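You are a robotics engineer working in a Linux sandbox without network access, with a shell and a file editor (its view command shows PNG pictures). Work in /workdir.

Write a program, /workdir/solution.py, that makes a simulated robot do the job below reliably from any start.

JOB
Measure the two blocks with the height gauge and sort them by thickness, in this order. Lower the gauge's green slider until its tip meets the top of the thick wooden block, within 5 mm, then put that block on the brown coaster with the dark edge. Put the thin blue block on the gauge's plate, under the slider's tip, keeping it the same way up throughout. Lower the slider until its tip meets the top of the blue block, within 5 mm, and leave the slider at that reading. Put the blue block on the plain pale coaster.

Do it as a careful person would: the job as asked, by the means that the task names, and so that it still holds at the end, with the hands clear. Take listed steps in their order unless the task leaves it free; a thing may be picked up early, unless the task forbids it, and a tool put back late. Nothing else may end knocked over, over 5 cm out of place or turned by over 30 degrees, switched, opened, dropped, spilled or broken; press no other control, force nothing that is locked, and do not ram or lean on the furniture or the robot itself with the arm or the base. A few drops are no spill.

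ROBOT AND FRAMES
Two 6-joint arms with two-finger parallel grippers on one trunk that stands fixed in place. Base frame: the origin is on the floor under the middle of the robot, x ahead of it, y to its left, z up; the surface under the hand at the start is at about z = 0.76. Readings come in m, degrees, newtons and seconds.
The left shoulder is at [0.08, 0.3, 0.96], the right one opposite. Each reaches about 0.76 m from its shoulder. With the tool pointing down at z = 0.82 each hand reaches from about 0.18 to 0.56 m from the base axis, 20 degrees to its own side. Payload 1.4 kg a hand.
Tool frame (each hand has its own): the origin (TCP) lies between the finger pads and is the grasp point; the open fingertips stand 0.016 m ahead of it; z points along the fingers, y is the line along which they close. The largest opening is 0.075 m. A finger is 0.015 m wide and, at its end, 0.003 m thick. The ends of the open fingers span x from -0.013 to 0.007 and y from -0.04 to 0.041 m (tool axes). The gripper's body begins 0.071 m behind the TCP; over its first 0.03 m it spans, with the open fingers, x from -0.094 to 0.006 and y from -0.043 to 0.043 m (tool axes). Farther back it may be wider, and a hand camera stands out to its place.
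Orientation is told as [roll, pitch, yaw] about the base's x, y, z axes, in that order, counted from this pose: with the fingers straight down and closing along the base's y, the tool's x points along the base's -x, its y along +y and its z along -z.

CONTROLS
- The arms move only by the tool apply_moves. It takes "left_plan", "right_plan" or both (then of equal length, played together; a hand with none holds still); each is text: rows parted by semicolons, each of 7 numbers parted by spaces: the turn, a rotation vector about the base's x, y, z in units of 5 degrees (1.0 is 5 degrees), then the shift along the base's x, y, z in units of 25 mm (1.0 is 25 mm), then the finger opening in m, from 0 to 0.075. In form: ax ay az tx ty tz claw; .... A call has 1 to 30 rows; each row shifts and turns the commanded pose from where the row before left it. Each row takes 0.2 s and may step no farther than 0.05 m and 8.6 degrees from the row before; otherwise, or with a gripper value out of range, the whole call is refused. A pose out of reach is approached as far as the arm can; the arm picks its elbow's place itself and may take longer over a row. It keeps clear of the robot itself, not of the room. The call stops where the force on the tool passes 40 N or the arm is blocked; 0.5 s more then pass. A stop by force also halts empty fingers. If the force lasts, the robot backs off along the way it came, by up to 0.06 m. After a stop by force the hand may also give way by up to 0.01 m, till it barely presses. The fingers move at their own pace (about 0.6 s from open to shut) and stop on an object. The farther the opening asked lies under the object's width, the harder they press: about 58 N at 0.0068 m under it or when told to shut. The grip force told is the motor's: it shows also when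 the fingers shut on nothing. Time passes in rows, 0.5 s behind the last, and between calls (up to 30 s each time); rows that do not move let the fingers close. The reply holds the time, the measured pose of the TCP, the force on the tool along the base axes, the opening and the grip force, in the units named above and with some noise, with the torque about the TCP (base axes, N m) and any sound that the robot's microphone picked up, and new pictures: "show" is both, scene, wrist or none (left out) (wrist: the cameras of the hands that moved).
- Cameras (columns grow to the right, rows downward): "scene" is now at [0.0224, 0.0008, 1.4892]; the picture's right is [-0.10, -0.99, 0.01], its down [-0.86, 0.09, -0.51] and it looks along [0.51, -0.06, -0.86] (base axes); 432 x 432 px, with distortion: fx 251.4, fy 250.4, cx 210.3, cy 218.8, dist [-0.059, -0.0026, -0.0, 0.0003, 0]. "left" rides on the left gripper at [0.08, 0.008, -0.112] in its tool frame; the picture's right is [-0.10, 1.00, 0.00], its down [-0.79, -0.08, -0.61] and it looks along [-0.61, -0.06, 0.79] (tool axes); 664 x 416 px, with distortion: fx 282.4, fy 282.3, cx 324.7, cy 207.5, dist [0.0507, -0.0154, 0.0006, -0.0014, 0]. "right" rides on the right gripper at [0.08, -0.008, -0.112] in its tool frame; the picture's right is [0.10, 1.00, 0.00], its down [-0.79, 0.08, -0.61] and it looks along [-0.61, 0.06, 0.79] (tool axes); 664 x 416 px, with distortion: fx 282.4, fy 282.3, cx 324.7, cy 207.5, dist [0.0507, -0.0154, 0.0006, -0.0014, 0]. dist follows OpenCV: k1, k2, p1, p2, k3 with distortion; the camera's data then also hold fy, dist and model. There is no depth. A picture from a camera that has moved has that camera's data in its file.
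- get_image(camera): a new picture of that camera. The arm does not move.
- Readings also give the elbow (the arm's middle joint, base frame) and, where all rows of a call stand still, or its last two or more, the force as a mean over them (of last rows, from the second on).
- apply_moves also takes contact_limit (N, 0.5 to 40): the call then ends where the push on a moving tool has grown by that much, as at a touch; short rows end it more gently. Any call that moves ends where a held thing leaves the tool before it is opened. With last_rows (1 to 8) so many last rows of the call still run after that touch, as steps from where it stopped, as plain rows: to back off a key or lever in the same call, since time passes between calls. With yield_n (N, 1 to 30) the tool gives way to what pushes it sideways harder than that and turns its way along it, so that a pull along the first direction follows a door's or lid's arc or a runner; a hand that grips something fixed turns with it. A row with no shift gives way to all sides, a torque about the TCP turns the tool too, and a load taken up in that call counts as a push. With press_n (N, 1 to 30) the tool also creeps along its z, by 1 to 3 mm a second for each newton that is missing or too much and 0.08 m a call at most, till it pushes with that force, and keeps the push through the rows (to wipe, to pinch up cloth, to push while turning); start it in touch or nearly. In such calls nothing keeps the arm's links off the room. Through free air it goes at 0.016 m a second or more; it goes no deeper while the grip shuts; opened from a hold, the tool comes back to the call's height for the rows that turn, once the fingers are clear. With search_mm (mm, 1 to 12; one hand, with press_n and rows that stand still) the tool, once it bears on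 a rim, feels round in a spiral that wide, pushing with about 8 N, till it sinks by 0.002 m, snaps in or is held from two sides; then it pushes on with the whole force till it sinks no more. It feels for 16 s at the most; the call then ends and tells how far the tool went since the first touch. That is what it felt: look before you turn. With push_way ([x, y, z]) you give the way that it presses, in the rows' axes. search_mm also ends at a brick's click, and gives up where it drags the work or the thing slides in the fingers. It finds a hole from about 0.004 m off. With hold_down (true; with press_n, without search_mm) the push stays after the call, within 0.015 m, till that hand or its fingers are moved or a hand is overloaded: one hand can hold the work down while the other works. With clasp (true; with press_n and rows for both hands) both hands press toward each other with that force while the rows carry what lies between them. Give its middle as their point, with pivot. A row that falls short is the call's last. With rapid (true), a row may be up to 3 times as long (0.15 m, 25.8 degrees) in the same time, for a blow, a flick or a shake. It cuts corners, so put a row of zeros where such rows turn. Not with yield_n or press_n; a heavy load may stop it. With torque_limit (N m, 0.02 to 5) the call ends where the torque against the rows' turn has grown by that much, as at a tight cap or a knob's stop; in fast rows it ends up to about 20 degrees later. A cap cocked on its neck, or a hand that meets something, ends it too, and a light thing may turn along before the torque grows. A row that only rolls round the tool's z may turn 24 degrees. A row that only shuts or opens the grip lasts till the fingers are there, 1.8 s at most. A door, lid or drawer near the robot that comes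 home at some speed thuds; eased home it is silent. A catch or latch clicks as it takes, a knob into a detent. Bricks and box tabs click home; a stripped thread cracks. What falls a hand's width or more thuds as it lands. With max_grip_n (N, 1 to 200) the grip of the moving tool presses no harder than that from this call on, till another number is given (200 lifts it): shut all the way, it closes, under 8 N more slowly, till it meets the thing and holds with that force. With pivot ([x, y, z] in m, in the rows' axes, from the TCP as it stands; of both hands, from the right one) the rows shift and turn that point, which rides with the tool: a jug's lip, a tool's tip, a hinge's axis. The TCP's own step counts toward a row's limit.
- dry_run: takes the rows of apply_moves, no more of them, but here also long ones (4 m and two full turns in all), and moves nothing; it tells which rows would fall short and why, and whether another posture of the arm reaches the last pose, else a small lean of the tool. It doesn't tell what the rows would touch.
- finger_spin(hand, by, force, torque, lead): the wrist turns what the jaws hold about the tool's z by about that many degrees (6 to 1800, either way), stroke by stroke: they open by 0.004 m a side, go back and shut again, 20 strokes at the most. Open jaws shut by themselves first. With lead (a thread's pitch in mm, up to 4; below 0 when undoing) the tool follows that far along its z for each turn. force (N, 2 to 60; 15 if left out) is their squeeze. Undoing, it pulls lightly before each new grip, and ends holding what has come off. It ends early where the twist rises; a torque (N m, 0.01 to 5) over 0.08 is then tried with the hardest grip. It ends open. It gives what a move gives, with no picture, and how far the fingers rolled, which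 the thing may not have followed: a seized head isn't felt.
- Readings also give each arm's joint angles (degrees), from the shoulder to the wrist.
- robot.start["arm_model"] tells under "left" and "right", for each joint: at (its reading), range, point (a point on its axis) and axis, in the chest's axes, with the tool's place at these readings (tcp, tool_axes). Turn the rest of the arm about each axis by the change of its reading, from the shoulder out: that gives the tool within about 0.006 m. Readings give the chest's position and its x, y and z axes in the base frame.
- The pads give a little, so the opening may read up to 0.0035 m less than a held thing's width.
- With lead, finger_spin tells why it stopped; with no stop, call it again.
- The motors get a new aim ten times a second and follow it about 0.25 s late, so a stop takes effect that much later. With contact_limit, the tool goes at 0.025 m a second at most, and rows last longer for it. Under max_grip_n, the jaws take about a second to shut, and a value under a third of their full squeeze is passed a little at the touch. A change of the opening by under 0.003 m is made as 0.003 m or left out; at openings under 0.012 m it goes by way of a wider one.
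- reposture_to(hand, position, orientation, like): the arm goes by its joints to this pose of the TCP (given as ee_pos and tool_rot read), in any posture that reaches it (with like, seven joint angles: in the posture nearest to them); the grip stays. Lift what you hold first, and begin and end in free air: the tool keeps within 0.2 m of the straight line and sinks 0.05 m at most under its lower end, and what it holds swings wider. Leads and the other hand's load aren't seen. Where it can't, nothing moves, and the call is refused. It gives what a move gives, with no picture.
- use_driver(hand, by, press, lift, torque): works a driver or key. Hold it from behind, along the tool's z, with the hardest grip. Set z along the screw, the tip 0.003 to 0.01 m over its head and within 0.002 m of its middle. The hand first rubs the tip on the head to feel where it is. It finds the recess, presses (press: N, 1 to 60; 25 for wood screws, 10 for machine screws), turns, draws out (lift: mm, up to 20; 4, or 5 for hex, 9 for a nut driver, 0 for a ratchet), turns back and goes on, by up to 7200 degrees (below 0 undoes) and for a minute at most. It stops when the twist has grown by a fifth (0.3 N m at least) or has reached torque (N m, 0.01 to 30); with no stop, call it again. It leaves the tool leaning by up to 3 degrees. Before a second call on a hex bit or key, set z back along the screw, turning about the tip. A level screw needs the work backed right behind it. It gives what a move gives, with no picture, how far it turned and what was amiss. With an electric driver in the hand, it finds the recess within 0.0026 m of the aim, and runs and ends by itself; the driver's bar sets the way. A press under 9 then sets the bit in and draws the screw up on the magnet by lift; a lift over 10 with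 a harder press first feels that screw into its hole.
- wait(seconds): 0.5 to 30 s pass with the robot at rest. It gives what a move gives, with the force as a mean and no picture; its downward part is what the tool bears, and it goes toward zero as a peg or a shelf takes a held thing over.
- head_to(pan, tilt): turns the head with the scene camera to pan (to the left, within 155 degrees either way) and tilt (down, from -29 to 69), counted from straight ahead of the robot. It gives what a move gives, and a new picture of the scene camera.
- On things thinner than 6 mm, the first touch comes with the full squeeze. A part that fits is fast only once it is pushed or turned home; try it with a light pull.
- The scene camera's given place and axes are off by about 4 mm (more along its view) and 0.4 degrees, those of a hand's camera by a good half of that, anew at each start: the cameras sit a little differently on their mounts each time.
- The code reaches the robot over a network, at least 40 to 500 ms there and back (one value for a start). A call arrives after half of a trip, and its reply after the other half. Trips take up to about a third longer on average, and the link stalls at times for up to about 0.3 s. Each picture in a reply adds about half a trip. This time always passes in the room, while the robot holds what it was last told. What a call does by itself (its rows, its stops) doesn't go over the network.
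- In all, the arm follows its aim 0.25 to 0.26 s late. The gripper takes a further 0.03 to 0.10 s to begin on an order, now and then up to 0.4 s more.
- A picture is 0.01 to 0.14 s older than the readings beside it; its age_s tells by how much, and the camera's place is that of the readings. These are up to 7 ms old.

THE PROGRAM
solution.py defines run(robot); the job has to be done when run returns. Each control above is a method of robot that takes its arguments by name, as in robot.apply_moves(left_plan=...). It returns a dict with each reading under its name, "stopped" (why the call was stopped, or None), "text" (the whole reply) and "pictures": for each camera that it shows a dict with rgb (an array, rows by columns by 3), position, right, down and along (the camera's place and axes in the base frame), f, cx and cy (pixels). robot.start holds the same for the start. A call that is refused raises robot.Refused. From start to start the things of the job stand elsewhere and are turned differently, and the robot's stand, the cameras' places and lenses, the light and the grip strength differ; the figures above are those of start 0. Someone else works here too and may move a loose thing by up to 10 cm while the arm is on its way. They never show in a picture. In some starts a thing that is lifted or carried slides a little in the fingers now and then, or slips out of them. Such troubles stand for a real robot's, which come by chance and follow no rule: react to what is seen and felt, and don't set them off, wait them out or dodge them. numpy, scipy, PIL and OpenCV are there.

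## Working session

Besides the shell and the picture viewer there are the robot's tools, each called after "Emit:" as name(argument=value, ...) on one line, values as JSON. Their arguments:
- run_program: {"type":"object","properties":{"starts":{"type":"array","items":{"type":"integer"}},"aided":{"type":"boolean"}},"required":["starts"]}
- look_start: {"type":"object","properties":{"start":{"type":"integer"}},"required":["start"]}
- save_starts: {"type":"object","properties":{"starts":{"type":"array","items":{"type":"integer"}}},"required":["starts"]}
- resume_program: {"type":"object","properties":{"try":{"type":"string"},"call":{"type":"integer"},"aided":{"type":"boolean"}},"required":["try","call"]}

Start 0 reads:
t: 0.0
left_ee_pos: [0.2387, 0.313, 0.8696]
left_tool_rot: [12.7, -36.9, -19.6]
left_contact_force: [-1.3, 0.0, 0.5]
left_wrist_torque: [0.03, 0.05, 0.01]
left_gripper_width: 0.075
left_grip_force: 0.0
left_joint angles: [0.3, -51.8, 0.0, 164.6, 28.5, 90.8, -15.3]
left_elbow: [-0.127, 0.3011, 1.123]
right_ee_pos: [0.2418, -0.3125, 0.8729]
right_tool_rot: [-12.9, -37.4, 20.3]
right_contact_force: [-2.5, 0.9, -0.5]
right_wrist_torque: [0.01, -0.22, 0.04]
right_gripper_width: 0.075
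right_grip_force: 0.1
right_joint angles: [0.3, -51.6, 0.0, 164.1, 28.2, 90.5, -15.7]
right_elbow: [-0.1272, -0.3012, 1.1241]
chest position: [0.0004, 0.0049, 0.9601]
chest axes: [[1.0, 0.0, -0.0006], [0.0, 1.0, -0.0056], [0.0006, 0.0056, 1.0]]
head pan, tilt: [-5.9, 59.4]
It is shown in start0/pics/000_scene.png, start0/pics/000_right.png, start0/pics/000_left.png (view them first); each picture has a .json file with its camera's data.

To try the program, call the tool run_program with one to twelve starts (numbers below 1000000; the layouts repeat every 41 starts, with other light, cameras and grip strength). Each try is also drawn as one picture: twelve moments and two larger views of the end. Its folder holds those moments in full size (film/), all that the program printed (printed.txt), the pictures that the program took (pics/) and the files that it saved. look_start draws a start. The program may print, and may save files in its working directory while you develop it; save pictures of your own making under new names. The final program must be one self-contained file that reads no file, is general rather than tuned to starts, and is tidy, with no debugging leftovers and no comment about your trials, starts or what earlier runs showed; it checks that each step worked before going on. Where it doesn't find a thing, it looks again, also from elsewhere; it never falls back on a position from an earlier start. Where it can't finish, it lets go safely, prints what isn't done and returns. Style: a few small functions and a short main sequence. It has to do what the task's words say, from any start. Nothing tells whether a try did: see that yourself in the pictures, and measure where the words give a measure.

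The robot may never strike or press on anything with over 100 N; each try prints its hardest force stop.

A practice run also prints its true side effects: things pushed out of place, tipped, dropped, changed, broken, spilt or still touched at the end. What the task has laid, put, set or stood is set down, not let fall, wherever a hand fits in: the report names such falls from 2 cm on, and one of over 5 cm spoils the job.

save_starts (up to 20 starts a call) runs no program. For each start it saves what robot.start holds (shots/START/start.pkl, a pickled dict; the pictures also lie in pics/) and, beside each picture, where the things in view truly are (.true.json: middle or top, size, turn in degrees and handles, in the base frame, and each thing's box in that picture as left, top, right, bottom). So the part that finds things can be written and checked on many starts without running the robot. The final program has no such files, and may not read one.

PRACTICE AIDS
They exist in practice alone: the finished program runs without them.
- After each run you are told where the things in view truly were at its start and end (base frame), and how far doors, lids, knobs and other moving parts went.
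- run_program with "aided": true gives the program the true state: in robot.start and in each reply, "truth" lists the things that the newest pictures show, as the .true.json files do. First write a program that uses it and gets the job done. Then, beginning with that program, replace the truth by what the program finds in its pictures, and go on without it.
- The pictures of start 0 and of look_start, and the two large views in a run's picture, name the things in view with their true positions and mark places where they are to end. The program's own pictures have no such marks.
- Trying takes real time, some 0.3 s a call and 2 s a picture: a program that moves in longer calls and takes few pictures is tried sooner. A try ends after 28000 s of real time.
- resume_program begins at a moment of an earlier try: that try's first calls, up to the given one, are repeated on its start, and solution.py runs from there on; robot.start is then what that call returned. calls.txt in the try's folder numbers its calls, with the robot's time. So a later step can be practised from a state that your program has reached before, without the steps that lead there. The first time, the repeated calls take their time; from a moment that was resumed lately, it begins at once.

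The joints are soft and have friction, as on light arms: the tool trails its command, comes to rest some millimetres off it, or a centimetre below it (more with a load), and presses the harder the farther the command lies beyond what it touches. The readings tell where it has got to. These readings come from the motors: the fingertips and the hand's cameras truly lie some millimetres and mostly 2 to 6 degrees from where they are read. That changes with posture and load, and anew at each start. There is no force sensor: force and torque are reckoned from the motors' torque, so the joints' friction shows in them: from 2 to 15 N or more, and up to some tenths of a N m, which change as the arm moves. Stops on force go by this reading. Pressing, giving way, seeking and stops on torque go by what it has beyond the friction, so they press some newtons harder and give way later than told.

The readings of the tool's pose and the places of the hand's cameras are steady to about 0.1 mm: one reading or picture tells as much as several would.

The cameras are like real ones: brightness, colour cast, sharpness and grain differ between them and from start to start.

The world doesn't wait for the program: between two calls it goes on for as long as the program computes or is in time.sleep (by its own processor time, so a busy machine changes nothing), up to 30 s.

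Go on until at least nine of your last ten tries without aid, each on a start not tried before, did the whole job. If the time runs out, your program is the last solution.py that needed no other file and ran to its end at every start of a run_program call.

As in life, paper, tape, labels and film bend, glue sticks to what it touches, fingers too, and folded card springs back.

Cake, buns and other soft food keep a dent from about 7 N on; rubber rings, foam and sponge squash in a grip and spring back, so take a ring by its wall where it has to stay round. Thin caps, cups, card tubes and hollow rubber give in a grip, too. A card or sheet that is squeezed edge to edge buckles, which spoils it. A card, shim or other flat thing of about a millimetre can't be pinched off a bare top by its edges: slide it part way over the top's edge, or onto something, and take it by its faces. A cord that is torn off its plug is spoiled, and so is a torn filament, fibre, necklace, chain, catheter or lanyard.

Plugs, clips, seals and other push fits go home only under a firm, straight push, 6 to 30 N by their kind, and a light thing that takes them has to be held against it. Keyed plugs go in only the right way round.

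```bash
cd /workdir; ls -laR . | head -60; cat start0/pics/*.json; nproc; python3 -V
```

```text
.:
total 16
drwxr-xr-x  4 agent agent 4096 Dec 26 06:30 .
drwxr-xr-x 22 root  root  4096 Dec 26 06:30 ..
drwxr-xr-x  2 agent agent 4096 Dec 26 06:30 pics
drwxr-xr-x  3 agent agent 4096 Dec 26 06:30 start0

./pics:
total 8
drwxr-xr-x 2 agent agent 4096 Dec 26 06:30 .
drwxr-xr-x 4 agent agent 4096 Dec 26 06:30 ..

./start0:
total 12
drwxr-xr-x 3 agent agent 4096 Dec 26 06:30 .
drwxr-xr-x 4 agent agent 4096 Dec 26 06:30 ..
drwxr-xr-x 2 agent agent 4096 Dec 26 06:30 pics

./start0/pics:
total 1072
drwxr-xr-x 2 agent agent   4096 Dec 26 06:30 .
drwxr-xr-x 3 agent agent   4096 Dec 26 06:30 ..
-rw-r--r-- 1 agent agent    275 Jan  1  1970 000_left.json
-rw-r--r-- 1 agent agent 387327 Jan  1  1970 000_left.png
-rw-r--r-- 1 agent agent    278 Jan  1  1970 000_right.json
-rw-r--r-- 1 agent agent 410263 Jan  1  1970 000_right.png
-rw-r--r-- 1 agent agent    277 Jan  1  1970 000_scene.json
-rw-r--r-- 1 agent agent 272812 Jan  1  1970 000_scene.png
{"position": [0.111, 0.3397, 0.9107], "right": [0.2758, 0.9326, 0.2327], "down": [0.1947, -0.2913, 0.9366], "along": [0.9413, -0.213, -0.262], "f": 282.4, "cx": 324.7, "cy": 207.5, "fy": 282.3, "dist": [0.0507, -0.0154, 0.0006, -0.0014, 0], "model": "radial", "age_s": 0.043}{"position": [0.1137, -0.3402, 0.9128], "right": [-0.2821, 0.9298, -0.2367], "down": [0.1828, 0.2943, 0.938], "along": [0.9418, 0.2215, -0.2529], "f": 282.4, "cx": 324.7, "cy": 207.5, "fy": 282.3, "dist": [0.0507, -0.0154, 0.0006, -0.0014, 0], "model": "radial", "age_s": 0.044}{"position": [0.0224, 0.0008, 1.4892], "right": [-0.1037, -0.9946, 0.0057], "down": [-0.8564, 0.0864, -0.509], "along": [0.5057, -0.0576, -0.8608], "f": 251.4, "cx": 210.3, "cy": 218.8, "fy": 250.4, "dist":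 [-0.059, -0.0026, -0.0, 0.0003, 0], "model": "radial", "age_s": 0.025}2
Python 3.13.15
```

View /workdir/start0/pics/000_scene.png

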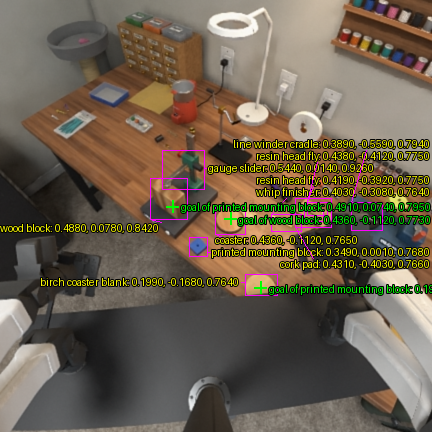

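View /workdir/start0/pics/000_right.png

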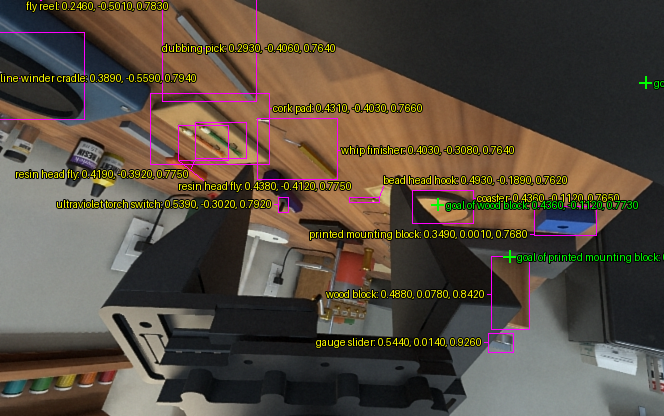

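View /workdir/start0/pics/000_left.png

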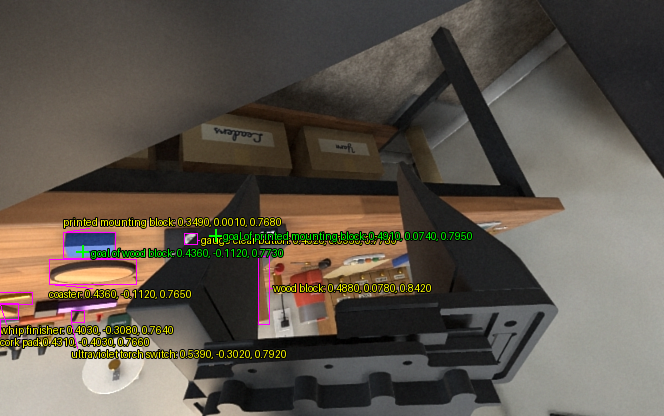

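Emit:
save_starts(starts=[0,1,2,3,4,5,6,7,8,9,10,11,12,13,14,15,16,17,18,19])

```text
shots/0: start.pkl, pics/000_scene.true.json, pics/000_right.true.json, pics/000_left.true.json
shots/1: start.pkl, pics/000_scene.true.json, pics/000_right.true.json, pics/000_left.true.json
shots/2: start.pkl, pics/000_scene.true.json, pics/000_right.true.json, pics/000_left.true.json
shots/3: start.pkl, pics/000_scene.true.json, pics/000_right.true.json, pics/000_left.true.json
shots/4: start.pkl, pics/000_scene.true.json, pics/000_right.true.json, pics/000_left.true.json
shots/5: start.pkl, pics/000_scene.true.json, pics/000_right.true.json, pics/000_left.true.json
shots/6: start.pkl, pics/000_scene.true.json, pics/000_right.true.json, pics/000_left.true.json
shots/7: start.pkl, pics/000_scene.true.json, pics/000_right.true.json, pics/000_left.true.json
shots/8: start.pkl, pics/000_scene.true.json, pics/000_right.true.json, pics/000_left.true.json
shots/9: start.pkl, pics/000_scene.true.json, pics/000_right.true.json, pics/000_left.true.json
shots/10: start.pkl, pics/000_scene.true.json, pics/000_right.true.json, pics/000_left.true.json
shots/11: start.pkl, pics/000_scene.true.json, pics/000_right.true.json, pics/000_left.true.json
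shots/12: start.pkl, pics/000_scene.true.json, pics/000_right.true.json, pics/000_left.true.json
shots/13: start.pkl, pics/000_scene.true.json, pics/000_right.true.json, pics/000_left.true.json
shots/14: start.pkl, pics/000_scene.true.json, pics/000_right.true.json, pics/000_left.true.json
shots/15: start.pkl, pics/000_scene.true.json, pics/000_right.true.json, pics/000_left.true.json
shots/16: start.pkl, pics/000_scene.true.json, pics/000_right.true.json, pics/000_left.true.json
shots/17: start.pkl, pics/000_scene.true.json, pics/000_right.true.json, pics/000_left.true.json
shots/18: start.pkl, pics/000_scene.true.json, pics/000_right.true.json, pics/000_left.true.json
shots/19: start.pkl, pics/000_scene.true.json, pics/000_right.true.json, pics/000_left.true.json
```

```bash
cd /workdir; ls -R shots/0; python3 -c "
import json,pickle
for c in ['scene','left','right']:
    print(c); 
    d=json.load(open(f'shots/0/pics/000_{c}.true.json'))
    for x in (d if isinstance(d,list) else d.items()): print(x)
s=pickle.load(open('shots/0/start.pkl','rb'))
for k,v in s.items():
    if k=='pictures':
        for c,p in v.items(): print(c,{a:(b if a!='rgb' else b.shape) for a,b in p.items()})
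    else: print(k,':',v)
"
```

```text
shots/0:
pics
start.pkl

shots/0/pics:
000_left.json
000_left.png
000_left.true.json
000_right.json
000_right.png
000_right.true.json
000_scene.json
000_scene.png
000_scene.true.json
scene
('time_s', 0.0)
('things', [{'name': 'gauge slider', 'centre': [0.544, 0.014, 0.926], 'handles': [[0.53, -0.021, 0.929]], 'moves': 'slides', 'axis': [0.0, 0.0, -1.0], 'now': 0.0015, 'shut_open': [0.0, 0.109], 'box': [162, 150, 204, 189]}, {'name': 'wood block', 'centre': [0.488, 0.078, 0.842], 'size': [0.1, 0.045, 0.095], 'yaw': -135.0, 'tilt': 0, 'foot_top_z': [0.795, 0.89], 'box': [150, 178, 187, 219]}, {'name': 'coaster', 'centre': [0.436, -0.112, 0.765], 'size': [0.1, 0.098, 0.01], 'yaw': 8.0, 'tilt': 0, 'foot_top_z': [0.76, 0.77], 'box': [215, 207, 245, 234]}, {'name': 'printed mounting block', 'centre': [0.349, 0.001, 0.768], 'size': [0.042, 0.042, 0.016], 'yaw': 127.0, 'tilt': 0, 'foot_top_z': [0.76, 0.776], 'box': [189, 237, 207, 256]}, {'name': 'gauge plate', 'top': [0.491, 0.074, 0.795], 'size': [0.06, 0.06], 'yaw': -135.0}, {'name': 'birch coaster blank', 'centre': [0.199, -0.168, 0.764], 'size': [0.09, 0.088, 0.008], 'yaw': 124.0, 'tilt': 0, 'foot_top_z': [0.76, 0.768], 'box': [245, 274, 277, 295]}, {'name': 'dubbing pick', 'centre': [0.293, -0.406, 0.764], 'size': [0.121, 0.008, 0.009], 'yaw': -140.0, 'tilt': 0, 'foot_top_z': [0.76, 0.769]}, {'name': 'whip finisher', 'centre': [0.403, -0.308, 0.764], 'size': [0.126, 0.022, 0.009], 'yaw': -131.0, 'tilt': 0, 'foot_top_z': [0.76, 0.769], 'box': [271, 214, 301, 231]}, {'name': 'fly reel', 'centre': [0.246, -0.501, 0.783], 'size': [0.09, 0.096, 0.046], 'yaw': -135.0, 'tilt': 0, 'foot_top_z': [0.76, 0.806]}, {'name': 'resin head fly', 'centre': [0.419, -0.392, 0.775], 'size': [0.063, 0.017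, 0.006], 'yaw': -135.0, 'tilt': 0, 'foot_top_z': [0.772, 0.778], 'box': [304, 209, 323, 221]}, {'name': 'cork pad', 'centre': [0.431, -0.403, 0.766], 'size': [0.11, 0.07, 0.012], 'yaw': -135.0, 'tilt': 0, 'foot_top_z': [0.76, 0.772], 'box': [295, 198, 331, 227]}, {'name': 'resin head fly', 'centre': [0.438, -0.412, 0.775], 'size': [0.063, 0.017, 0.006], 'yaw': -135.0, 'tilt': 0, 'foot_top_z': [0.772, 0.778], 'box': [307, 202, 327, 215]}, {'name': 'gauge clear button', 'centre': [0.402, 0.093, 0.778], 'handles': [[0.4, 0.095, 0.778]], 'moves': 'slides', 'axis': [0.71, -0.71, 0.0], 'now': -0.0, 'shut_open': [0.0, 0.003]}, {'name': 'bead head hook', 'centre': [0.493, -0.189, 0.762], 'size': [0.051, 0.006, 0.016], 'yaw': 135.0, 'tilt': 92, 'foot_top_z': [0.757, 0.767]}, {'name': 'line winder cradle', 'centre': [0.389, -0.559, 0.794], 'moves': 'turns', 'axis': [0.0, 0.0, 1.0], 'pivot': [0.389, -0.559, 0.79], 'now': 0.0, 'shut_open': [0.0, 360.0], 'box': [351, 202, 382, 230]}, {'name': 'ultraviolet torch switch', 'centre': [0.539, -0.302, 0.792], 'handles': [[0.537, -0.303, 0.799]], 'moves': 'turns', 'axis': [-0.5, 0.87, 0.0], 'pivot': [0.541, -0.301, 0.786], 'now': -18.0, 'shut_open': [-18.0, 18.0]}])
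left
('time_s', 0.0)
('things', [{'name': 'gauge slider', 'centre': [0.544, 0.014, 0.926], 'handles': [[0.53, -0.021, 0.929]], 'moves': 'slides', 'axis': [0.0, 0.0, -1.0], 'now': 0.0015, 'shut_open': [0.0, 0.109]}, {'name': 'wood block', 'centre': [0.488, 0.078, 0.842], 'size': [0.1, 0.045, 0.095], 'yaw': -135.0, 'tilt': 0, 'foot_top_z': [0.795, 0.89], 'box': [258, 256, 269, 324]}, {'name': 'coaster', 'centre': [0.436, -0.112, 0.765], 'size': [0.1, 0.098, 0.01], 'yaw': 8.0, 'tilt': 0, 'foot_top_z': [0.76, 0.77], 'box': [49, 259, 136, 284]}, {'name': 'printed mounting block', 'centre': [0.349, 0.001, 0.768], 'size': [0.042, 0.042, 0.016], 'yaw': 127.0, 'tilt': 0, 'foot_top_z': [0.76, 0.776], 'box': [63, 232, 115, 258]}, {'name': 'gauge plate', 'top': [0.491, 0.074, 0.795], 'size': [0.06, 0.06], 'yaw': -135.0}, {'name': 'birch coaster blank', 'centre': [0.199, -0.168, 0.764], 'size': [0.09, 0.088, 0.008], 'yaw': 124.0, 'tilt': 0, 'foot_top_z': [0.76, 0.768]}, {'name': 'dubbing pick', 'centre': [0.293, -0.406, 0.764], 'size': [0.121, 0.008, 0.009], 'yaw': -140.0, 'tilt': 0, 'foot_top_z': [0.76, 0.769]}, {'name': 'whip finisher', 'centre': [0.403, -0.308, 0.764], 'size': [0.126, 0.022, 0.009], 'yaw': -131.0, 'tilt': 0, 'foot_top_z': [0.76, 0.769], 'box': [-20, 292, 32, 304]}, {'name': 'fly reel', 'centre': [0.246, -0.501, 0.783], 'size': [0.09, 0.096, 0.046], 'yaw': -135.0, 'tilt': 0, 'foot_top_z': [0.76, 0.806]}, {'name': 'resin head fly', 'centre': [0.419, -0.392, 0.775], 'size': [0.063, 0.017, 0.006], 'yaw': -135.0, 'tilt': 0, 'foot_top_z': [0.772, 0.778]}, {'name': 'cork pad', 'centre': [0.431, -0.403, 0.766], 'size': [0.11, 0.07, 0.012], 'yaw': -135.0, 'tilt': 0, 'foot_top_z': [0.76, 0.772], 'box': [-20, 303, 18, 319]}, {'name': 'resin head fly', 'centre': [0.438, -0.412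, 0.775], 'size': [0.063, 0.017, 0.006], 'yaw': -135.0, 'tilt': 0, 'foot_top_z': [0.772, 0.778]}, {'name': 'gauge clear button', 'centre': [0.402, 0.093, 0.778], 'handles': [[0.4, 0.095, 0.778]], 'moves': 'slides', 'axis': [0.71, -0.71, 0.0], 'now': -0.0, 'shut_open': [0.0, 0.003], 'box': [184, 233, 197, 244]}, {'name': 'bead head hook', 'centre': [0.493, -0.189, 0.762], 'size': [0.051, 0.006, 0.016], 'yaw': 135.0, 'tilt': 92, 'foot_top_z': [0.757, 0.767]}, {'name': 'line winder cradle', 'centre': [0.389, -0.559, 0.794], 'moves': 'turns', 'axis': [0.0, 0.0, 1.0], 'pivot': [0.389, -0.559, 0.79], 'now': 0.0, 'shut_open': [0.0, 360.0]}, {'name': 'ultraviolet torch switch', 'centre': [0.539, -0.302, 0.792], 'handles': [[0.537, -0.303, 0.799]], 'moves': 'turns', 'axis': [-0.5, 0.87, 0.0], 'pivot': [0.541, -0.301, 0.786], 'now': -18.0, 'shut_open': [-18.0, 18.0], 'box': [71, 310, 84, 322]}])
right
('time_s', 0.0)
('things', [{'name': 'gauge slider', 'centre': [0.544, 0.014, 0.926], 'handles': [[0.53, -0.021, 0.929]], 'moves': 'slides', 'axis': [0.0, 0.0, -1.0], 'now': 0.0015, 'shut_open': [0.0, 0.109], 'box': [488, 333, 513, 352]}, {'name': 'wood block', 'centre': [0.488, 0.078, 0.842], 'size': [0.1, 0.045, 0.095], 'yaw': -135.0, 'tilt': 0, 'foot_top_z': [0.795, 0.89], 'box': [491, 256, 529, 329]}, {'name': 'coaster', 'centre': [0.436, -0.112, 0.765], 'size': [0.1, 0.098, 0.01], 'yaw': 8.0, 'tilt': 0, 'foot_top_z': [0.76, 0.77], 'box': [412, 190, 473, 223]}, {'name': 'printed mounting block', 'centre': [0.349, 0.001, 0.768], 'size': [0.042, 0.042, 0.016], 'yaw': 127.0, 'tilt': 0, 'foot_top_z': [0.76, 0.776], 'box': [534, 206, 596, 235]}, {'name': 'gauge plate', 'top': [0.491, 0.074, 0.795], 'size': [0.06, 0.06], 'yaw': -135.0}, {'name': 'birch coaster blank', 'centre': [0.199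, -0.168, 0.764], 'size': [0.09, 0.088, 0.008], 'yaw': 124.0, 'tilt': 0, 'foot_top_z': [0.76, 0.768]}, {'name': 'dubbing pick', 'centre': [0.293, -0.406, 0.764], 'size': [0.121, 0.008, 0.009], 'yaw': -140.0, 'tilt': 0, 'foot_top_z': [0.76, 0.769], 'box': [162, -5, 256, 101]}, {'name': 'whip finisher', 'centre': [0.403, -0.308, 0.764], 'size': [0.126, 0.022, 0.009], 'yaw': -131.0, 'tilt': 0, 'foot_top_z': [0.76, 0.769], 'box': [257, 118, 337, 179]}, {'name': 'fly reel', 'centre': [0.246, -0.501, 0.783], 'size': [0.09, 0.096, 0.046], 'yaw': -135.0, 'tilt': 0, 'foot_top_z': [0.76, 0.806], 'box': [26, -7, 56, -4]}, {'name': 'resin head fly', 'centre': [0.419, -0.392, 0.775], 'size': [0.063, 0.017, 0.006], 'yaw': -135.0, 'tilt': 0, 'foot_top_z': [0.772, 0.778], 'box': [195, 122, 246, 158]}, {'name': 'cork pad', 'centre': [0.431, -0.403, 0.766], 'size': [0.11, 0.07, 0.012], 'yaw': -135.0, 'tilt': 0, 'foot_top_z': [0.76, 0.772], 'box': [150, 93, 269, 164]}, {'name': 'resin head fly', 'centre': [0.438, -0.412, 0.775], 'size': [0.063, 0.017, 0.006], 'yaw': -135.0, 'tilt': 0, 'foot_top_z': [0.772, 0.778], 'box': [178, 125, 228, 160]}, {'name': 'gauge clear button', 'centre': [0.402, 0.093, 0.778], 'handles': [[0.4, 0.095, 0.778]], 'moves': 'slides', 'axis': [0.71, -0.71, 0.0], 'now': -0.0, 'shut_open': [0.0, 0.003]}, {'name': 'bead head hook', 'centre': [0.493, -0.189, 0.762], 'size': [0.051, 0.006, 0.016], 'yaw': 135.0, 'tilt': 92, 'foot_top_z': [0.757, 0.767], 'box': [349, 197, 379, 202]}, {'name': 'line winder cradle', 'centre': [0.389, -0.559, 0.794], 'moves': 'turns', 'axis': [0.0, 0.0, 1.0], 'pivot': [0.389, -0.559, 0.79], 'now': 0.0, 'shut_open': [0.0, 360.0], 'box': [-20, 32, 84, 119]}, {'name': 'ultraviolet torch switch', 'centre': [0.539, -0.302, 0.792], 'handles': [[0.537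, -0.303, 0.799]], 'moves': 'turns', 'axis': [-0.5, 0.87, 0.0], 'pivot': [0.541, -0.301, 0.786], 'now': -18.0, 'shut_open': [-18.0, 18.0], 'box': [278, 197, 288, 212]}])
stopped : None
text : t: 0.0
left_ee_pos: [0.2387, 0.313, 0.8696]
left_tool_rot: [12.7, -36.9, -19.6]
left_contact_force: [-1.3, 0.0, 0.5]
left_wrist_torque: [0.03, 0.05, 0.01]
left_gripper_width: 0.075
left_grip_force: 0.0
left_joint angles: [0.3, -51.8, 0.0, 164.6, 28.5, 90.8, -15.3]
left_elbow: [-0.127, 0.3011, 1.123]
right_ee_pos: [0.2418, -0.3125, 0.8729]
right_tool_rot: [-12.9, -37.4, 20.3]
right_contact_force: [-2.5, 0.9, -0.5]
right_wrist_torque: [0.01, -0.22, 0.04]
right_gripper_width: 0.075
right_grip_force: 0.1
right_joint angles: [0.3, -51.6, 0.0, 164.1, 28.2, 90.5, -15.7]
right_elbow: [-0.1272, -0.3012, 1.1241]
chest position: [0.0004, 0.0049, 0.9601]
chest axes: [[1.0, 0.0, -0.0006], [0.0, 1.0, -0.0056], [0.0006, 0.0056, 1.0]]
head pan, tilt: [-5.9, 59.4]
t : 0.0
left_ee_pos : [0.2387, 0.313, 0.8696]
left_tool_rot : [12.7, -36.9, -19.6]
left_contact_force : [-1.3, 0.0, 0.5]
left_wrist_torque : [0.03, 0.05, 0.01]
left_gripper_width : 0.075
left_grip_force : 0.0
left_joint angles : [0.3, -51.8, 0.0, 164.6, 28.5, 90.8, -15.3]
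left_elbow : [-0.127, 0.3011, 1.123]
right_ee_pos : [0.2418, -0.3125, 0.8729]
right_tool_rot : [-12.9, -37.4, 20.3]
right_contact_force : [-2.5, 0.9, -0.5]
right_wrist_torque : [0.01, -0.22, 0.04]
right_gripper_width : 0.075
right_grip_force : 0.1
right_joint angles : [0.3, -51.6, 0.0, 164.1, 28.2, 90.5, -15.7]
right_elbow : [-0.1272, -0.3012, 1.1241]
chest position : [0.0004, 0.0049, 0.9601]
chest axes : [[1.0, 0.0, -0.0006], [0.0, 1.0, -0.0056], [0.0006, 0.0056, 1.0]]
head pan, tilt : [-5.9, 59.4]
scene {'position': array([2.2400e-02, 8.0000e-04, 1.4892e+00]), 'right': array([-0.1037, -0.9946,  0.0057]), 'down': array([-0.8564,  0.0864, -0.509 ]), 'along': array([ 0.5057, -0.0576, -0.8608]), 'f': 251.4, 'cx': 210.3, 'cy': 218.8, 'fy': 250.4, 'dist': array([-0.059 , -0.0026, -0.    ,  0.0003,  0.    ]), 'model': 'radial', 'age_s': 0.025, 'rgb': (432, 432, 3)}
right {'position': array([ 0.1137, -0.3402,  0.9128]), 'right': array([-0.2821,  0.9298, -0.2367]), 'down': array([0.1828, 0.2943, 0.938 ]), 'along': array([ 0.9418,  0.2215, -0.2529]), 'f': 282.4, 'cx': 324.7, 'cy': 207.5, 'fy': 282.3, 'dist': array([ 0.0507, -0.0154,  0.0006, -0.0014,  0.    ]), 'model': 'radial', 'age_s': 0.044, 'rgb': (416, 664, 3)}
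left {'position': array([0.111 , 0.3397, 0.9107]), 'right': array([0.2758, 0.9326, 0.2327]), 'down': array([ 0.1947, -0.2913,  0.9366]), 'along': array([ 0.9413, -0.213 , -0.262 ]), 'f': 282.4, 'cx': 324.7, 'cy': 207.5, 'fy': 282.3, 'dist': array([ 0.0507, -0.0154,  0.0006, -0.0014,  0.    ]), 'model': 'radial', 'age_s': 0.043, 'rgb': (416, 664, 3)}
arm_model : {'left': {'at': [0.31, -51.81, 0.0, 164.59, 28.5, 90.8, -15.33], 'range': [[-148.0, 173.0], [-88.0, 118.0], [0.0, 0.0], [2.0, 175.0], [-88.0, 88.0], [2.0, 178.0], [-118.0, 118.0]], 'point': [[0.0595, 0.2954, -0.0392], [0.0795, 0.295, 0.0017], [0.0795, 0.295, 0.0017], [-0.1281, 0.2952, 0.1648], [0.1211, 0.2941, 0.1254], [0.1982, 0.2939, 0.0924], [0.1895, 0.2947, 0.0402]], 'axis': [[0.0006, 0.0056, -1.0], [0.0054, 1.0, 0.0056], [0.0, 0.0, 0.0], [0.0054, 1.0, 0.0056], [0.0054, 1.0, 0.0056], [0.7799, -0.0078, 0.6259], [-0.626, -0.0149, 0.7797]], 'slides': [False, False, False, False, False, False, False], 'tcp': [0.2384, 0.3086, -0.0883], 'tool_axes': [[-0.753, 0.2719, -0.5993], [0.2031, 0.9622, 0.1814], [0.626, 0.0149, -0.7797]]}, 'right': {'at': [0.32, -51.62, 0.0, 164.11, 28.23, 90.46, -15.74], 'range': [[-148.0, 173.0], [-88.0, 118.0], [0.0, 0.0], [2.0, 175.0], [-88.0, 88.0], [2.0, 178.0], [-118.0, 118.0]], 'point': [[0.0595, -0.3046, -0.0426], [0.0795, -0.3047, -0.0017], [0.0795, -0.3047, -0.0017], [-0.1275, -0.3068, 0.1621], [0.1218, -0.3052, 0.124], [0.1993, -0.3046, 0.0918], [0.1911, -0.3046, 0.0395]], 'axis': [[-0.0006, -0.0056, 1.0], [-0.0057, 1.0, 0.0056], [0.0, 0.0, 0.0], [-0.0057, 1.0, 0.0056], [-0.0057, 1.0, 0.0056], [-0.7737, -0.0008, -0.6336], [0.6336, -0.0001, -0.7737]], 'slides': [False, False, False, False, False, False, False], 'tcp': [0.2413, -0.3166, -0.0887], 'tool_axes': [[-0.7445, -0.272, -0.6097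], [-0.2104, 0.9623, -0.1725], [0.6336, -0.0001, -0.7737]]}}
```

Emit:
save_starts(starts=[20,21,22,23,24,25,26,27,28,29,30,31,32,33,34,35,36,37,38,39])

```text
shots/20: start.pkl, pics/000_scene.true.json, pics/000_right.true.json, pics/000_left.true.json
shots/21: start.pkl, pics/000_scene.true.json, pics/000_right.true.json, pics/000_left.true.json
shots/22: start.pkl, pics/000_scene.true.json, pics/000_right.true.json, pics/000_left.true.json
shots/23: start.pkl, pics/000_scene.true.json, pics/000_right.true.json, pics/000_left.true.json
shots/24: start.pkl, pics/000_scene.true.json, pics/000_right.true.json, pics/000_left.true.json
shots/25: start.pkl, pics/000_scene.true.json, pics/000_right.true.json, pics/000_left.true.json
shots/26: start.pkl, pics/000_scene.true.json, pics/000_right.true.json, pics/000_left.true.json
shots/27: start.pkl, pics/000_scene.true.json, pics/000_right.true.json, pics/000_left.true.json
shots/28: start.pkl, pics/000_scene.true.json, pics/000_right.true.json, pics/000_left.true.json
shots/29: start.pkl, pics/000_scene.true.json, pics/000_right.true.json, pics/000_left.true.json
shots/30: start.pkl, pics/000_scene.true.json, pics/000_right.true.json, pics/000_left.true.json
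shots/31: start.pkl, pics/000_scene.true.json, pics/000_right.true.json, pics/000_left.true.json
shots/32: start.pkl, pics/000_scene.true.json, pics/000_right.true.json, pics/000_left.true.json
shots/33: start.pkl, pics/000_scene.true.json, pics/000_right.true.json, pics/000_left.true.json
shots/34: start.pkl, pics/000_scene.true.json, pics/000_right.true.json, pics/000_left.true.json
shots/35: start.pkl, pics/000_scene.true.json, pics/000_right.true.json, pics/000_left.true.json
shots/36: start.pkl, pics/000_scene.true.json, pics/000_right.true.json, pics/000_left.true.json
shots/37: start.pkl, pics/000_scene.true.json, pics/000_right.true.json, pics/000_left.true.json
shots/38: start.pkl, pics/000_scene.true.json, pics/000_right.true.json, pics/000_left.true.json
shots/39: start.pkl, pics/000_scene.true.json, pics/000_right.true.json, pics/000_left.true.json
```

```bash
cd /workdir; cat > tab.py <<'E'
import json,pickle,numpy as np
def truth(s):
    T={}
    for c in ['scene','left','right']:
        d=json.load(open(f'shots/{s}/pics/000_{c}.true.json'))
        for x in d['things']:
            T.setdefault(x['name'],x)
    return T
if __name__=='__main__':
  names=set()
  for s in range(40):
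    T=truth(s); names|=set(T)
    st=pickle.load(open(f'shots/{s}/start.pkl','rb'))
    g=lambda n:T.get(n,{})
    print(s,'sl',g('gauge slider').get('centre'),g('gauge slider').get('handles'),g('gauge slider').get('now'),g('gauge slider').get('shut_open'),'plate',g('gauge plate').get('top'),g('gauge plate').get('yaw'))
    print('    wood',g('wood block').get('centre'),g('wood block').get('size'),g('wood block').get('yaw'),'blue',g('printed mounting block').get('centre'),g('printed mounting block').get('size'),g('printed mounting block').get('yaw'))
    print('    co',g('coaster').get('centre'),g('coaster').get('size'),'birch',g('birch coaster blank').get('centre'),g('birch coaster blank').get('size'), st['head pan, tilt'], st['chest position'])
  print(names)
E
python3 tab.py
python3 -c "
from PIL import Image
for k in range(4):
    W=Image.new('RGB',(432*4,432*3))
    for i in range(12):
        s=k*12+i
        if s<40: W.paste(Image.open(f'shots/{s}/pics/000_scene.png'),(432*(i%4),432*(i//4)))
    W.save(f'm{k}.png')
"
```

```text
0 sl [0.544, 0.014, 0.926] [[0.53, -0.021, 0.929]] 0.0015 [0.0, 0.109] plate [0.491, 0.074, 0.795] -135.0
    wood [0.488, 0.078, 0.842] [0.1, 0.045, 0.095] -135.0 blue [0.349, 0.001, 0.768] [0.042, 0.042, 0.016] 127.0
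    co [0.436, -0.112, 0.765] [0.1, 0.098, 0.01] birch [0.199, -0.168, 0.764] [0.09, 0.088, 0.008] [-5.9, 59.4] [0.0004, 0.0049, 0.9601]
1 sl [0.65, -0.021, 0.926] [[0.636, -0.057, 0.929]] 0.0015 [0.0, 0.109] plate [0.598, 0.039, 0.795] -135.0
    wood [0.594, 0.042, 0.842] [0.1, 0.045, 0.095] -135.0 blue [0.443, -0.021, 0.768] [0.042, 0.042, 0.016] -155.0
    co [0.53, -0.163, 0.765] [0.1, 0.098, 0.01] birch [0.369, -0.147, 0.764] [0.09, 0.088, 0.008] [-4.5, 52.2] [-0.0001, -0.0, 0.9599]
2 sl [0.65, -0.021, 0.926] [[0.636, -0.057, 0.929]] 0.0015 [0.0, 0.109] plate [0.598, 0.039, 0.795] -135.0
    wood [0.594, 0.042, 0.842] [0.1, 0.045, 0.095] -135.0 blue [0.422, -0.043, 0.768] [0.042, 0.042, 0.016] -49.0
    co [0.479, -0.147, 0.765] [0.1, 0.098, 0.01] birch [0.353, -0.226, 0.764] [0.09, 0.088, 0.008] [-17.8, 56.4] [0.0, 0.0001, 0.96]
3 sl [0.65, -0.021, 0.926] [[0.636, -0.057, 0.929]] 0.0015 [0.0, 0.109] plate [0.598, 0.039, 0.795] -135.0
    wood [0.594, 0.042, 0.842] [0.1, 0.045, 0.095] -135.0 blue [0.427, -0.035, 0.768] [0.042, 0.042, 0.016] -142.0
    co [0.523, -0.128, 0.765] [0.1, 0.098, 0.01] birch [0.339, -0.165, 0.764] [0.09, 0.088, 0.008] [-16.7, 53.6] [0.0, -0.0, 0.9601]
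4 sl [0.544, -0.056, 0.926] [[0.53, -0.092, 0.929]] 0.0015 [0.0, 0.109] plate [0.491, 0.004, 0.795] -135.0
    wood [0.488, 0.007, 0.842] [0.1, 0.045, 0.095] -135.0 blue [0.332, -0.096, 0.768] [0.042, 0.042, 0.016] 179.0
    co [0.438, -0.17, 0.765] [0.1, 0.098, 0.01] birch [0.25, -0.296, 0.764] [0.09, 0.088, 0.008] [-19.1, 63.8] [0.0, 0.0001, 0.9601]
5 sl [0.579, -0.092, 0.926] [[0.566, -0.127, 0.929]] 0.0015 [0.0, 0.109] plate [0.527, -0.032, 0.795] -135.0
    wood [0.523, -0.028, 0.842] [0.1, 0.045, 0.095] -135.0 blue [0.402, -0.083, 0.768] [0.042, 0.042, 0.016] 75.0
    co [0.478, -0.221, 0.765] [0.1, 0.098, 0.01] birch [0.342, -0.363, 0.764] [0.09, 0.088, 0.008] [-29.7, 52.7] [-0.0, 0.0, 0.9601]
6 sl [0.579, -0.021, 0.926] [[0.566, -0.057, 0.929]] 0.0015 [0.0, 0.109] plate [0.527, 0.039, 0.795] -135.0
    wood [0.523, 0.042, 0.842] [0.1, 0.045, 0.095] -135.0 blue [0.418, -0.039, 0.768] [0.042, 0.042, 0.016] -56.0
    co [0.46, -0.163, 0.765] [0.1, 0.098, 0.01] birch [0.346, -0.276, 0.764] [0.09, 0.088, 0.008] [-9.6, 62.0] [-0.0001, 0.0001, 0.9601]
7 sl [0.579, -0.021, 0.926] [[0.566, -0.057, 0.929]] 0.0015 [0.0, 0.109] plate [0.527, 0.039, 0.795] -135.0
    wood [0.523, 0.042, 0.842] [0.1, 0.045, 0.095] -135.0 blue [0.375, -0.012, 0.768] [0.042, 0.042, 0.016] 36.0
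    co [0.428, -0.213, 0.765] [0.1, 0.098, 0.01] birch [0.22, -0.199, 0.764] [0.09, 0.088, 0.008] [-8.8, 59.3] [-0.0, -0.0, 0.9601]
8 sl [0.474, 0.395, 0.926] [[0.49, 0.36, 0.929]] 0.0015 [0.0, 0.109] plate None None
    wood [0.39, 0.4, 0.842] [0.1, 0.045, 0.095] -90.0 blue [0.364, 0.273, 0.768] [0.042, 0.042, 0.016] -1.0
    co [0.481, 0.244, 0.765] [0.1, 0.098, 0.01] birch [0.493, 0.053, 0.764] [0.09, 0.088, 0.008] [21.4, 55.5] [-0.0, -0.0, 0.9599]
9 sl [0.721, -0.021, 0.926] [[0.707, -0.057, 0.929]] 0.0015 [0.0, 0.109] plate [0.668, 0.039, 0.795] -135.0
    wood [0.665, 0.042, 0.842] [0.1, 0.045, 0.095] -135.0 blue [0.467, -0.146, 0.768] [0.042, 0.042, 0.016] 27.0
    co [0.59, -0.107, 0.765] [0.1, 0.098, 0.01] birch [0.338, -0.223, 0.764] [0.09, 0.088, 0.008] [-4.0, 55.4] [-0.0, 0.0001, 0.96]
10 sl [0.579, -0.021, 0.926] [[0.566, -0.057, 0.929]] 0.0015 [0.0, 0.109] plate [0.527, 0.039, 0.795] -135.0
    wood [0.523, 0.042, 0.842] [0.1, 0.045, 0.095] -135.0 blue [0.35, -0.043, 0.768] [0.042, 0.042, 0.016] 80.0
    co [0.461, -0.1, 0.765] [0.1, 0.098, 0.01] birch [0.363, -0.249, 0.764] [0.09, 0.088, 0.008] [-16.1, 59.0] [-0.0001, 0.0, 0.96]
11 sl [0.65, -0.021, 0.926] [[0.636, -0.057, 0.929]] 0.0015 [0.0, 0.109] plate [0.598, 0.039, 0.795] -135.0
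    wood [0.594, 0.042, 0.842] [0.1, 0.045, 0.095] -135.0 blue [0.477, -0.032, 0.768] [0.042, 0.042, 0.016] 79.0
    co [0.502, -0.221, 0.765] [0.1, 0.098, 0.01] birch [0.325, -0.214, 0.764] [0.09, 0.088, 0.008] [-16.0, 49.1] [0.0, 0.0, 0.9602]
12 sl [0.615, -0.056, 0.926] [[0.601, -0.092, 0.929]] 0.0015 [0.0, 0.109] plate [0.562, 0.004, 0.795] -135.0
    wood [0.559, 0.007, 0.842] [0.1, 0.045, 0.095] -135.0 blue [0.377, -0.122, 0.768] [0.042, 0.042, 0.016] 4.0
    co [0.481, -0.192, 0.765] [0.1, 0.098, 0.01] birch [0.315, -0.233, 0.764] [0.09, 0.088, 0.008] [-8.6, 59.4] [0.0, -0.0001, 0.9602]
13 sl [0.579, -0.092, 0.926] [[0.566, -0.127, 0.929]] 0.0015 [0.0, 0.109] plate [0.527, -0.032, 0.795] -135.0
    wood [0.523, -0.028, 0.842] [0.1, 0.045, 0.095] -135.0 blue [0.404, -0.121, 0.768] [0.042, 0.042, 0.016] -52.0
    co [0.494, -0.211, 0.765] [0.1, 0.098, 0.01] birch [0.277, -0.221, 0.764] [0.09, 0.088, 0.008] [-9.0, 60.1] [0.0, 0.0002, 0.9599]
14 sl [0.624, 0.195, 0.926] [[0.64, 0.16, 0.929]] 0.0015 [0.0, 0.109] plate [0.545, 0.2, 0.795] -90.0
    wood [0.54, 0.2, 0.842] [0.1, 0.045, 0.095] -90.0 blue [0.494, 0.009, 0.768] [0.042, 0.042, 0.016] -168.0
    co [0.651, -0.083, 0.765] [0.1, 0.098, 0.01] birch [0.504, -0.194, 0.764] [0.09, 0.088, 0.008] [3.7, 52.6] [0.0001, -0.0, 0.9598]
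15 sl [0.579, -0.021, 0.926] [[0.566, -0.057, 0.929]] 0.0015 [0.0, 0.109] plate [0.527, 0.039, 0.795] -135.0
    wood [0.523, 0.042, 0.842] [0.1, 0.045, 0.095] -135.0 blue [0.422, -0.032, 0.768] [0.042, 0.042, 0.016] 177.0
    co [0.414, -0.248, 0.765] [0.1, 0.098, 0.01] birch [0.335, -0.099, 0.764] [0.09, 0.088, 0.008] [-14.6, 57.5] [0.0, 0.0002, 0.9598]
16 sl [0.579, -0.021, 0.926] [[0.566, -0.057, 0.929]] 0.0015 [0.0, 0.109] plate [0.527, 0.039, 0.795] -135.0
    wood [0.523, 0.042, 0.842] [0.1, 0.045, 0.095] -135.0 blue [0.42, -0.055, 0.768] [0.042, 0.042, 0.016] 157.0
    co [0.465, -0.149, 0.765] [0.1, 0.098, 0.01] birch [0.24, -0.219, 0.764] [0.09, 0.088, 0.008] [-7.6, 56.7] [-0.0, -0.0001, 0.9601]
17 sl [0.721, -0.021, 0.926] [[0.707, -0.057, 0.929]] 0.0015 [0.0, 0.109] plate [0.668, 0.039, 0.795] -135.0
    wood [0.665, 0.042, 0.842] [0.1, 0.045, 0.095] -135.0 blue [0.525, -0.018, 0.768] [0.042, 0.042, 0.016] -38.0
    co [0.558, -0.227, 0.765] [0.1, 0.098, 0.01] birch [0.382, -0.264, 0.764] [0.09, 0.088, 0.008] [-10.9, 57.6] [-0.0, 0.0001, 0.96]
18 sl [0.721, -0.021, 0.926] [[0.707, -0.057, 0.929]] 0.0015 [0.0, 0.109] plate [0.668, 0.039, 0.795] -135.0
    wood [0.665, 0.042, 0.842] [0.1, 0.045, 0.095] -135.0 blue [0.537, -0.027, 0.768] [0.042, 0.042, 0.016] 125.0
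    co [0.542, -0.253, 0.765] [0.1, 0.098, 0.01] birch [0.457, -0.128, 0.764] [0.09, 0.088, 0.008] [-0.8, 51.6] [0.0001, 0.0, 0.9602]
19 sl [0.65, -0.021, 0.926] [[0.636, -0.057, 0.929]] 0.0015 [0.0, 0.109] plate [0.598, 0.039, 0.795] -135.0
    wood [0.594, 0.042, 0.842] [0.1, 0.045, 0.095] -135.0 blue [0.468, -0.038, 0.768] [0.042, 0.042, 0.016] -132.0
    co [0.535, -0.133, 0.765] [0.1, 0.098, 0.01] birch [0.361, -0.22, 0.764] [0.09, 0.088, 0.008] [-4.5, 51.7] [0.0001, 0.0, 0.9602]
20 sl [0.574, 0.245, 0.926] [[0.59, 0.21, 0.929]] 0.0015 [0.0, 0.109] plate [0.495, 0.25, 0.795] -90.0
    wood [0.49, 0.25, 0.842] [0.1, 0.045, 0.095] -90.0 blue [0.429, 0.111, 0.768] [0.042, 0.042, 0.016] -140.0
    co [0.603, -0.022, 0.765] [0.1, 0.098, 0.01] birch [0.545, -0.156, 0.764] [0.09, 0.088, 0.008] [2.9, 45.6] [-0.0001, -0.0, 0.96]
21 sl [0.65, -0.021, 0.926] [[0.636, -0.057, 0.929]] 0.0015 [0.0, 0.109] plate [0.598, 0.039, 0.795] -135.0
    wood [0.594, 0.042, 0.842] [0.1, 0.045, 0.095] -135.0 blue [0.438, -0.02, 0.768] [0.042, 0.042, 0.016] -130.0
    co [0.463, -0.247, 0.765] [0.1, 0.098, 0.01] birch [0.326, -0.182, 0.764] [0.09, 0.088, 0.008] [-3.9, 47.7] [-0.0001, 0.0001, 0.9599]
22 sl [0.615, 0.014, 0.926] [[0.601, -0.021, 0.929]] 0.0015 [0.0, 0.109] plate None None
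    wood [0.559, 0.078, 0.842] [0.1, 0.045, 0.095] -135.0 blue [0.425, -0.04, 0.768] [0.042, 0.042, 0.016] 130.0
    co [0.42, -0.229, 0.765] [0.1, 0.098, 0.01] birch [0.316, -0.111, 0.764] [0.09, 0.088, 0.008] [-3.7, 64.1] [0.0001, 0.0048, 0.96]
23 sl [0.579, -0.021, 0.926] [[0.566, -0.057, 0.929]] 0.0015 [0.0, 0.109] plate [0.527, 0.039, 0.795] -135.0
    wood [0.523, 0.042, 0.842] [0.1, 0.045, 0.095] -135.0 blue [0.321, -0.068, 0.768] [0.042, 0.042, 0.016] 14.0
    co [0.419, -0.231, 0.765] [0.1, 0.098, 0.01] birch [0.232, -0.222, 0.764] [0.09, 0.088, 0.008] [-19.3, 65.3] [0.0001, 0.0002, 0.9599]
24 sl [0.579, -0.021, 0.926] [[0.566, -0.057, 0.929]] 0.0015 [0.0, 0.109] plate [0.527, 0.039, 0.795] -135.0
    wood [0.523, 0.042, 0.842] [0.1, 0.045, 0.095] -135.0 blue [0.372, -0.037, 0.768] [0.042, 0.042, 0.016] -58.0
    co [0.46, -0.163, 0.765] [0.1, 0.098, 0.01] birch [0.323, -0.131, 0.764] [0.09, 0.088, 0.008] [1.1, 57.3] [0.0001, -0.0001, 0.9602]
25 sl [0.579, -0.092, 0.926] [[0.566, -0.127, 0.929]] 0.0015 [0.0, 0.109] plate [0.527, -0.032, 0.795] -135.0
    wood [0.523, -0.028, 0.842] [0.1, 0.045, 0.095] -135.0 blue [0.362, -0.168, 0.768] [0.042, 0.042, 0.016] -132.0
    co [0.446, -0.23, 0.765] [0.1, 0.098, 0.01] birch [0.247, -0.3, 0.764] [0.09, 0.088, 0.008] [-28.8, 65.4] [0.0, -0.0001, 0.96]
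26 sl [0.615, -0.056, 0.926] [[0.601, -0.092, 0.929]] 0.0015 [0.0, 0.109] plate [0.562, 0.004, 0.795] -135.0
    wood [0.559, 0.007, 0.842] [0.1, 0.045, 0.095] -135.0 blue [0.412, -0.095, 0.768] [0.042, 0.042, 0.016] 115.0
    co [0.452, -0.278, 0.765] [0.1, 0.098, 0.01] birch [0.315, -0.204, 0.764] [0.09, 0.088, 0.008] [-11.1, 58.5] [-0.0001, 0.0001, 0.9599]
27 sl [0.65, -0.021, 0.926] [[0.636, -0.057, 0.929]] 0.0015 [0.0, 0.109] plate [0.598, 0.039, 0.795] -135.0
    wood [0.594, 0.042, 0.842] [0.1, 0.045, 0.095] -135.0 blue [0.432, -0.084, 0.768] [0.042, 0.042, 0.016] 110.0
    co [0.463, -0.223, 0.765] [0.1, 0.098, 0.01] birch [0.272, -0.207, 0.764] [0.09, 0.088, 0.008] [-13.6, 58.0] [0.0001, -0.0002, 0.96]
28 sl [0.615, -0.056, 0.926] [[0.601, -0.092, 0.929]] 0.0015 [0.0, 0.109] plate [0.562, 0.004, 0.795] -135.0
    wood [0.559, 0.007, 0.842] [0.1, 0.045, 0.095] -135.0 blue [0.418, -0.064, 0.768] [0.042, 0.042, 0.016] -107.0
    co [0.508, -0.159, 0.765] [0.1, 0.098, 0.01] birch [0.406, -0.242, 0.764] [0.09, 0.088, 0.008] [-9.6, 53.3] [-0.0, 0.0001, 0.96]
29 sl [0.615, -0.056, 0.926] [[0.601, -0.092, 0.929]] 0.0015 [0.0, 0.109] plate [0.562, 0.004, 0.795] -135.0
    wood [0.559, 0.007, 0.842] [0.1, 0.045, 0.095] -135.0 blue [0.367, -0.097, 0.768] [0.042, 0.042, 0.016] 132.0
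    co [0.525, -0.163, 0.765] [0.1, 0.098, 0.01] birch [0.27, -0.229, 0.764] [0.09, 0.088, 0.008] [-6.8, 56.4] [0.0, 0.0001, 0.9601]
30 sl [0.615, 0.014, 0.926] [[0.601, -0.021, 0.929]] 0.0015 [0.0, 0.109] plate None None
    wood [0.559, 0.078, 0.842] [0.1, 0.045, 0.095] -135.0 blue [0.419, -0.074, 0.768] [0.042, 0.042, 0.016] -122.0
    co [0.453, -0.189, 0.765] [0.1, 0.098, 0.01] birch [0.273, -0.134, 0.764] [0.09, 0.088, 0.008] [4.8, 61.8] [-0.0, 0.0048, 0.9601]
31 sl [0.579, -0.021, 0.926] [[0.566, -0.057, 0.929]] 0.0015 [0.0, 0.109] plate [0.527, 0.039, 0.795] -135.0
    wood [0.523, 0.042, 0.842] [0.1, 0.045, 0.095] -135.0 blue [0.412, -0.052, 0.768] [0.042, 0.042, 0.016] 71.0
    co [0.341, -0.158, 0.765] [0.1, 0.098, 0.01] birch [0.228, -0.26, 0.764] [0.09, 0.088, 0.008] [-13.8, 60.0] [-0.0, 0.0002, 0.9599]
32 sl [0.615, -0.056, 0.926] [[0.601, -0.092, 0.929]] 0.0015 [0.0, 0.109] plate [0.562, 0.004, 0.795] -135.0
    wood [0.559, 0.007, 0.842] [0.1, 0.045, 0.095] -135.0 blue [0.385, -0.095, 0.768] [0.042, 0.042, 0.016] -150.0
    co [0.465, -0.269, 0.765] [0.1, 0.098, 0.01] birch [0.281, -0.303, 0.764] [0.09, 0.088, 0.008] [-22.3, 50.9] [-0.0003, -0.0, 0.9602]
33 sl [0.615, -0.056, 0.926] [[0.601, -0.092, 0.929]] 0.0015 [0.0, 0.109] plate [0.562, 0.004, 0.795] -135.0
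    wood [0.559, 0.007, 0.842] [0.1, 0.045, 0.095] -135.0 blue [0.371, -0.191, 0.768] [0.042, 0.042, 0.016] 142.0
    co [0.494, -0.156, 0.765] [0.1, 0.098, 0.01] birch [0.332, -0.306, 0.764] [0.09, 0.088, 0.008] [-29.7, 51.9] [0.0001, 0.0001, 0.9601]
34 sl [0.721, -0.021, 0.926] [[0.707, -0.057, 0.929]] 0.0015 [0.0, 0.109] plate [0.668, 0.039, 0.795] -135.0
    wood [0.665, 0.042, 0.842] [0.1, 0.045, 0.095] -135.0 blue [0.505, -0.13, 0.768] [0.042, 0.042, 0.016] 86.0
    co [0.563, -0.212, 0.765] [0.1, 0.098, 0.01] birch [0.375, -0.247, 0.764] [0.09, 0.088, 0.008] [-9.1, 50.5] [0.0, 0.0, 0.96]
35 sl [0.624, 0.195, 0.926] [[0.64, 0.16, 0.929]] 0.0015 [0.0, 0.109] plate [0.545, 0.2, 0.795] -90.0
    wood [0.54, 0.2, 0.842] [0.1, 0.045, 0.095] -90.0 blue [0.501, 0.009, 0.768] [0.042, 0.042, 0.016] 68.0
    co [0.626, -0.003, 0.765] [0.1, 0.098, 0.01] birch [0.576, -0.209, 0.764] [0.09, 0.088, 0.008] [4.0, 55.4] [0.0, -0.0, 0.96]
36 sl [0.579, -0.021, 0.926] [[0.566, -0.057, 0.929]] 0.0015 [0.0, 0.109] plate [0.527, 0.039, 0.795] -135.0
    wood [0.523, 0.042, 0.842] [0.1, 0.045, 0.095] -135.0 blue [0.405, -0.015, 0.768] [0.042, 0.042, 0.016] 100.0
    co [0.389, -0.257, 0.765] [0.1, 0.098, 0.01] birch [0.225, -0.195, 0.764] [0.09, 0.088, 0.008] [-24.2, 54.2] [-0.0, -0.0002, 0.9598]
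37 sl [0.579, -0.021, 0.926] [[0.566, -0.057, 0.929]] 0.0015 [0.0, 0.109] plate [0.527, 0.039, 0.795] -135.0
    wood [0.523, 0.042, 0.842] [0.1, 0.045, 0.095] -135.0 blue [0.348, -0.037, 0.768] [0.042, 0.042, 0.016] 95.0
    co [0.465, -0.148, 0.765] [0.1, 0.098, 0.01] birch [0.366, -0.274, 0.764] [0.09, 0.088, 0.008] [-21.2, 52.9] [0.0002, 0.0002, 0.96]
38 sl [0.544, -0.056, 0.926] [[0.53, -0.092, 0.929]] 0.0015 [0.0, 0.109] plate [0.491, 0.004, 0.795] -135.0
    wood [0.488, 0.007, 0.842] [0.1, 0.045, 0.095] -135.0 blue [0.379, -0.076, 0.768] [0.042, 0.042, 0.016] 53.0
    co [0.419, -0.209, 0.765] [0.1, 0.098, 0.01] birch [0.312, -0.271, 0.764] [0.09, 0.088, 0.008] [-9.1, 59.7] [-0.0001, -0.0, 0.9599]
39 sl [0.579, -0.021, 0.926] [[0.566, -0.057, 0.929]] 0.0015 [0.0, 0.109] plate [0.527, 0.039, 0.795] -135.0
    wood [0.523, 0.042, 0.842] [0.1, 0.045, 0.095] -135.0 blue [0.372, -0.031, 0.768] [0.042, 0.042, 0.016] 167.0
    co [0.453, -0.125, 0.765] [0.1, 0.098, 0.01] birch [0.373, -0.259, 0.764] [0.09, 0.088, 0.008] [-3.2, 47.3] [0.0, 0.0, 0.9601]
{'fly reel', 'gauge clear button', 'bead head hook', 'line winder crank', 'line wax tin', 'whip finisher', 'wood block', 'cork pad', 'ultraviolet torch', 'birch coaster blank', 'wax applicator', 'dubbing pick', 'resin head fly', 'blue block hole neck', 'height gauge', 'hook hone', 'printed mounting block', 'gauge plate', 'gauge slider', 'bobbin holder', 'ultraviolet torch switch', 'line winder cradle', 'coaster'}
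```

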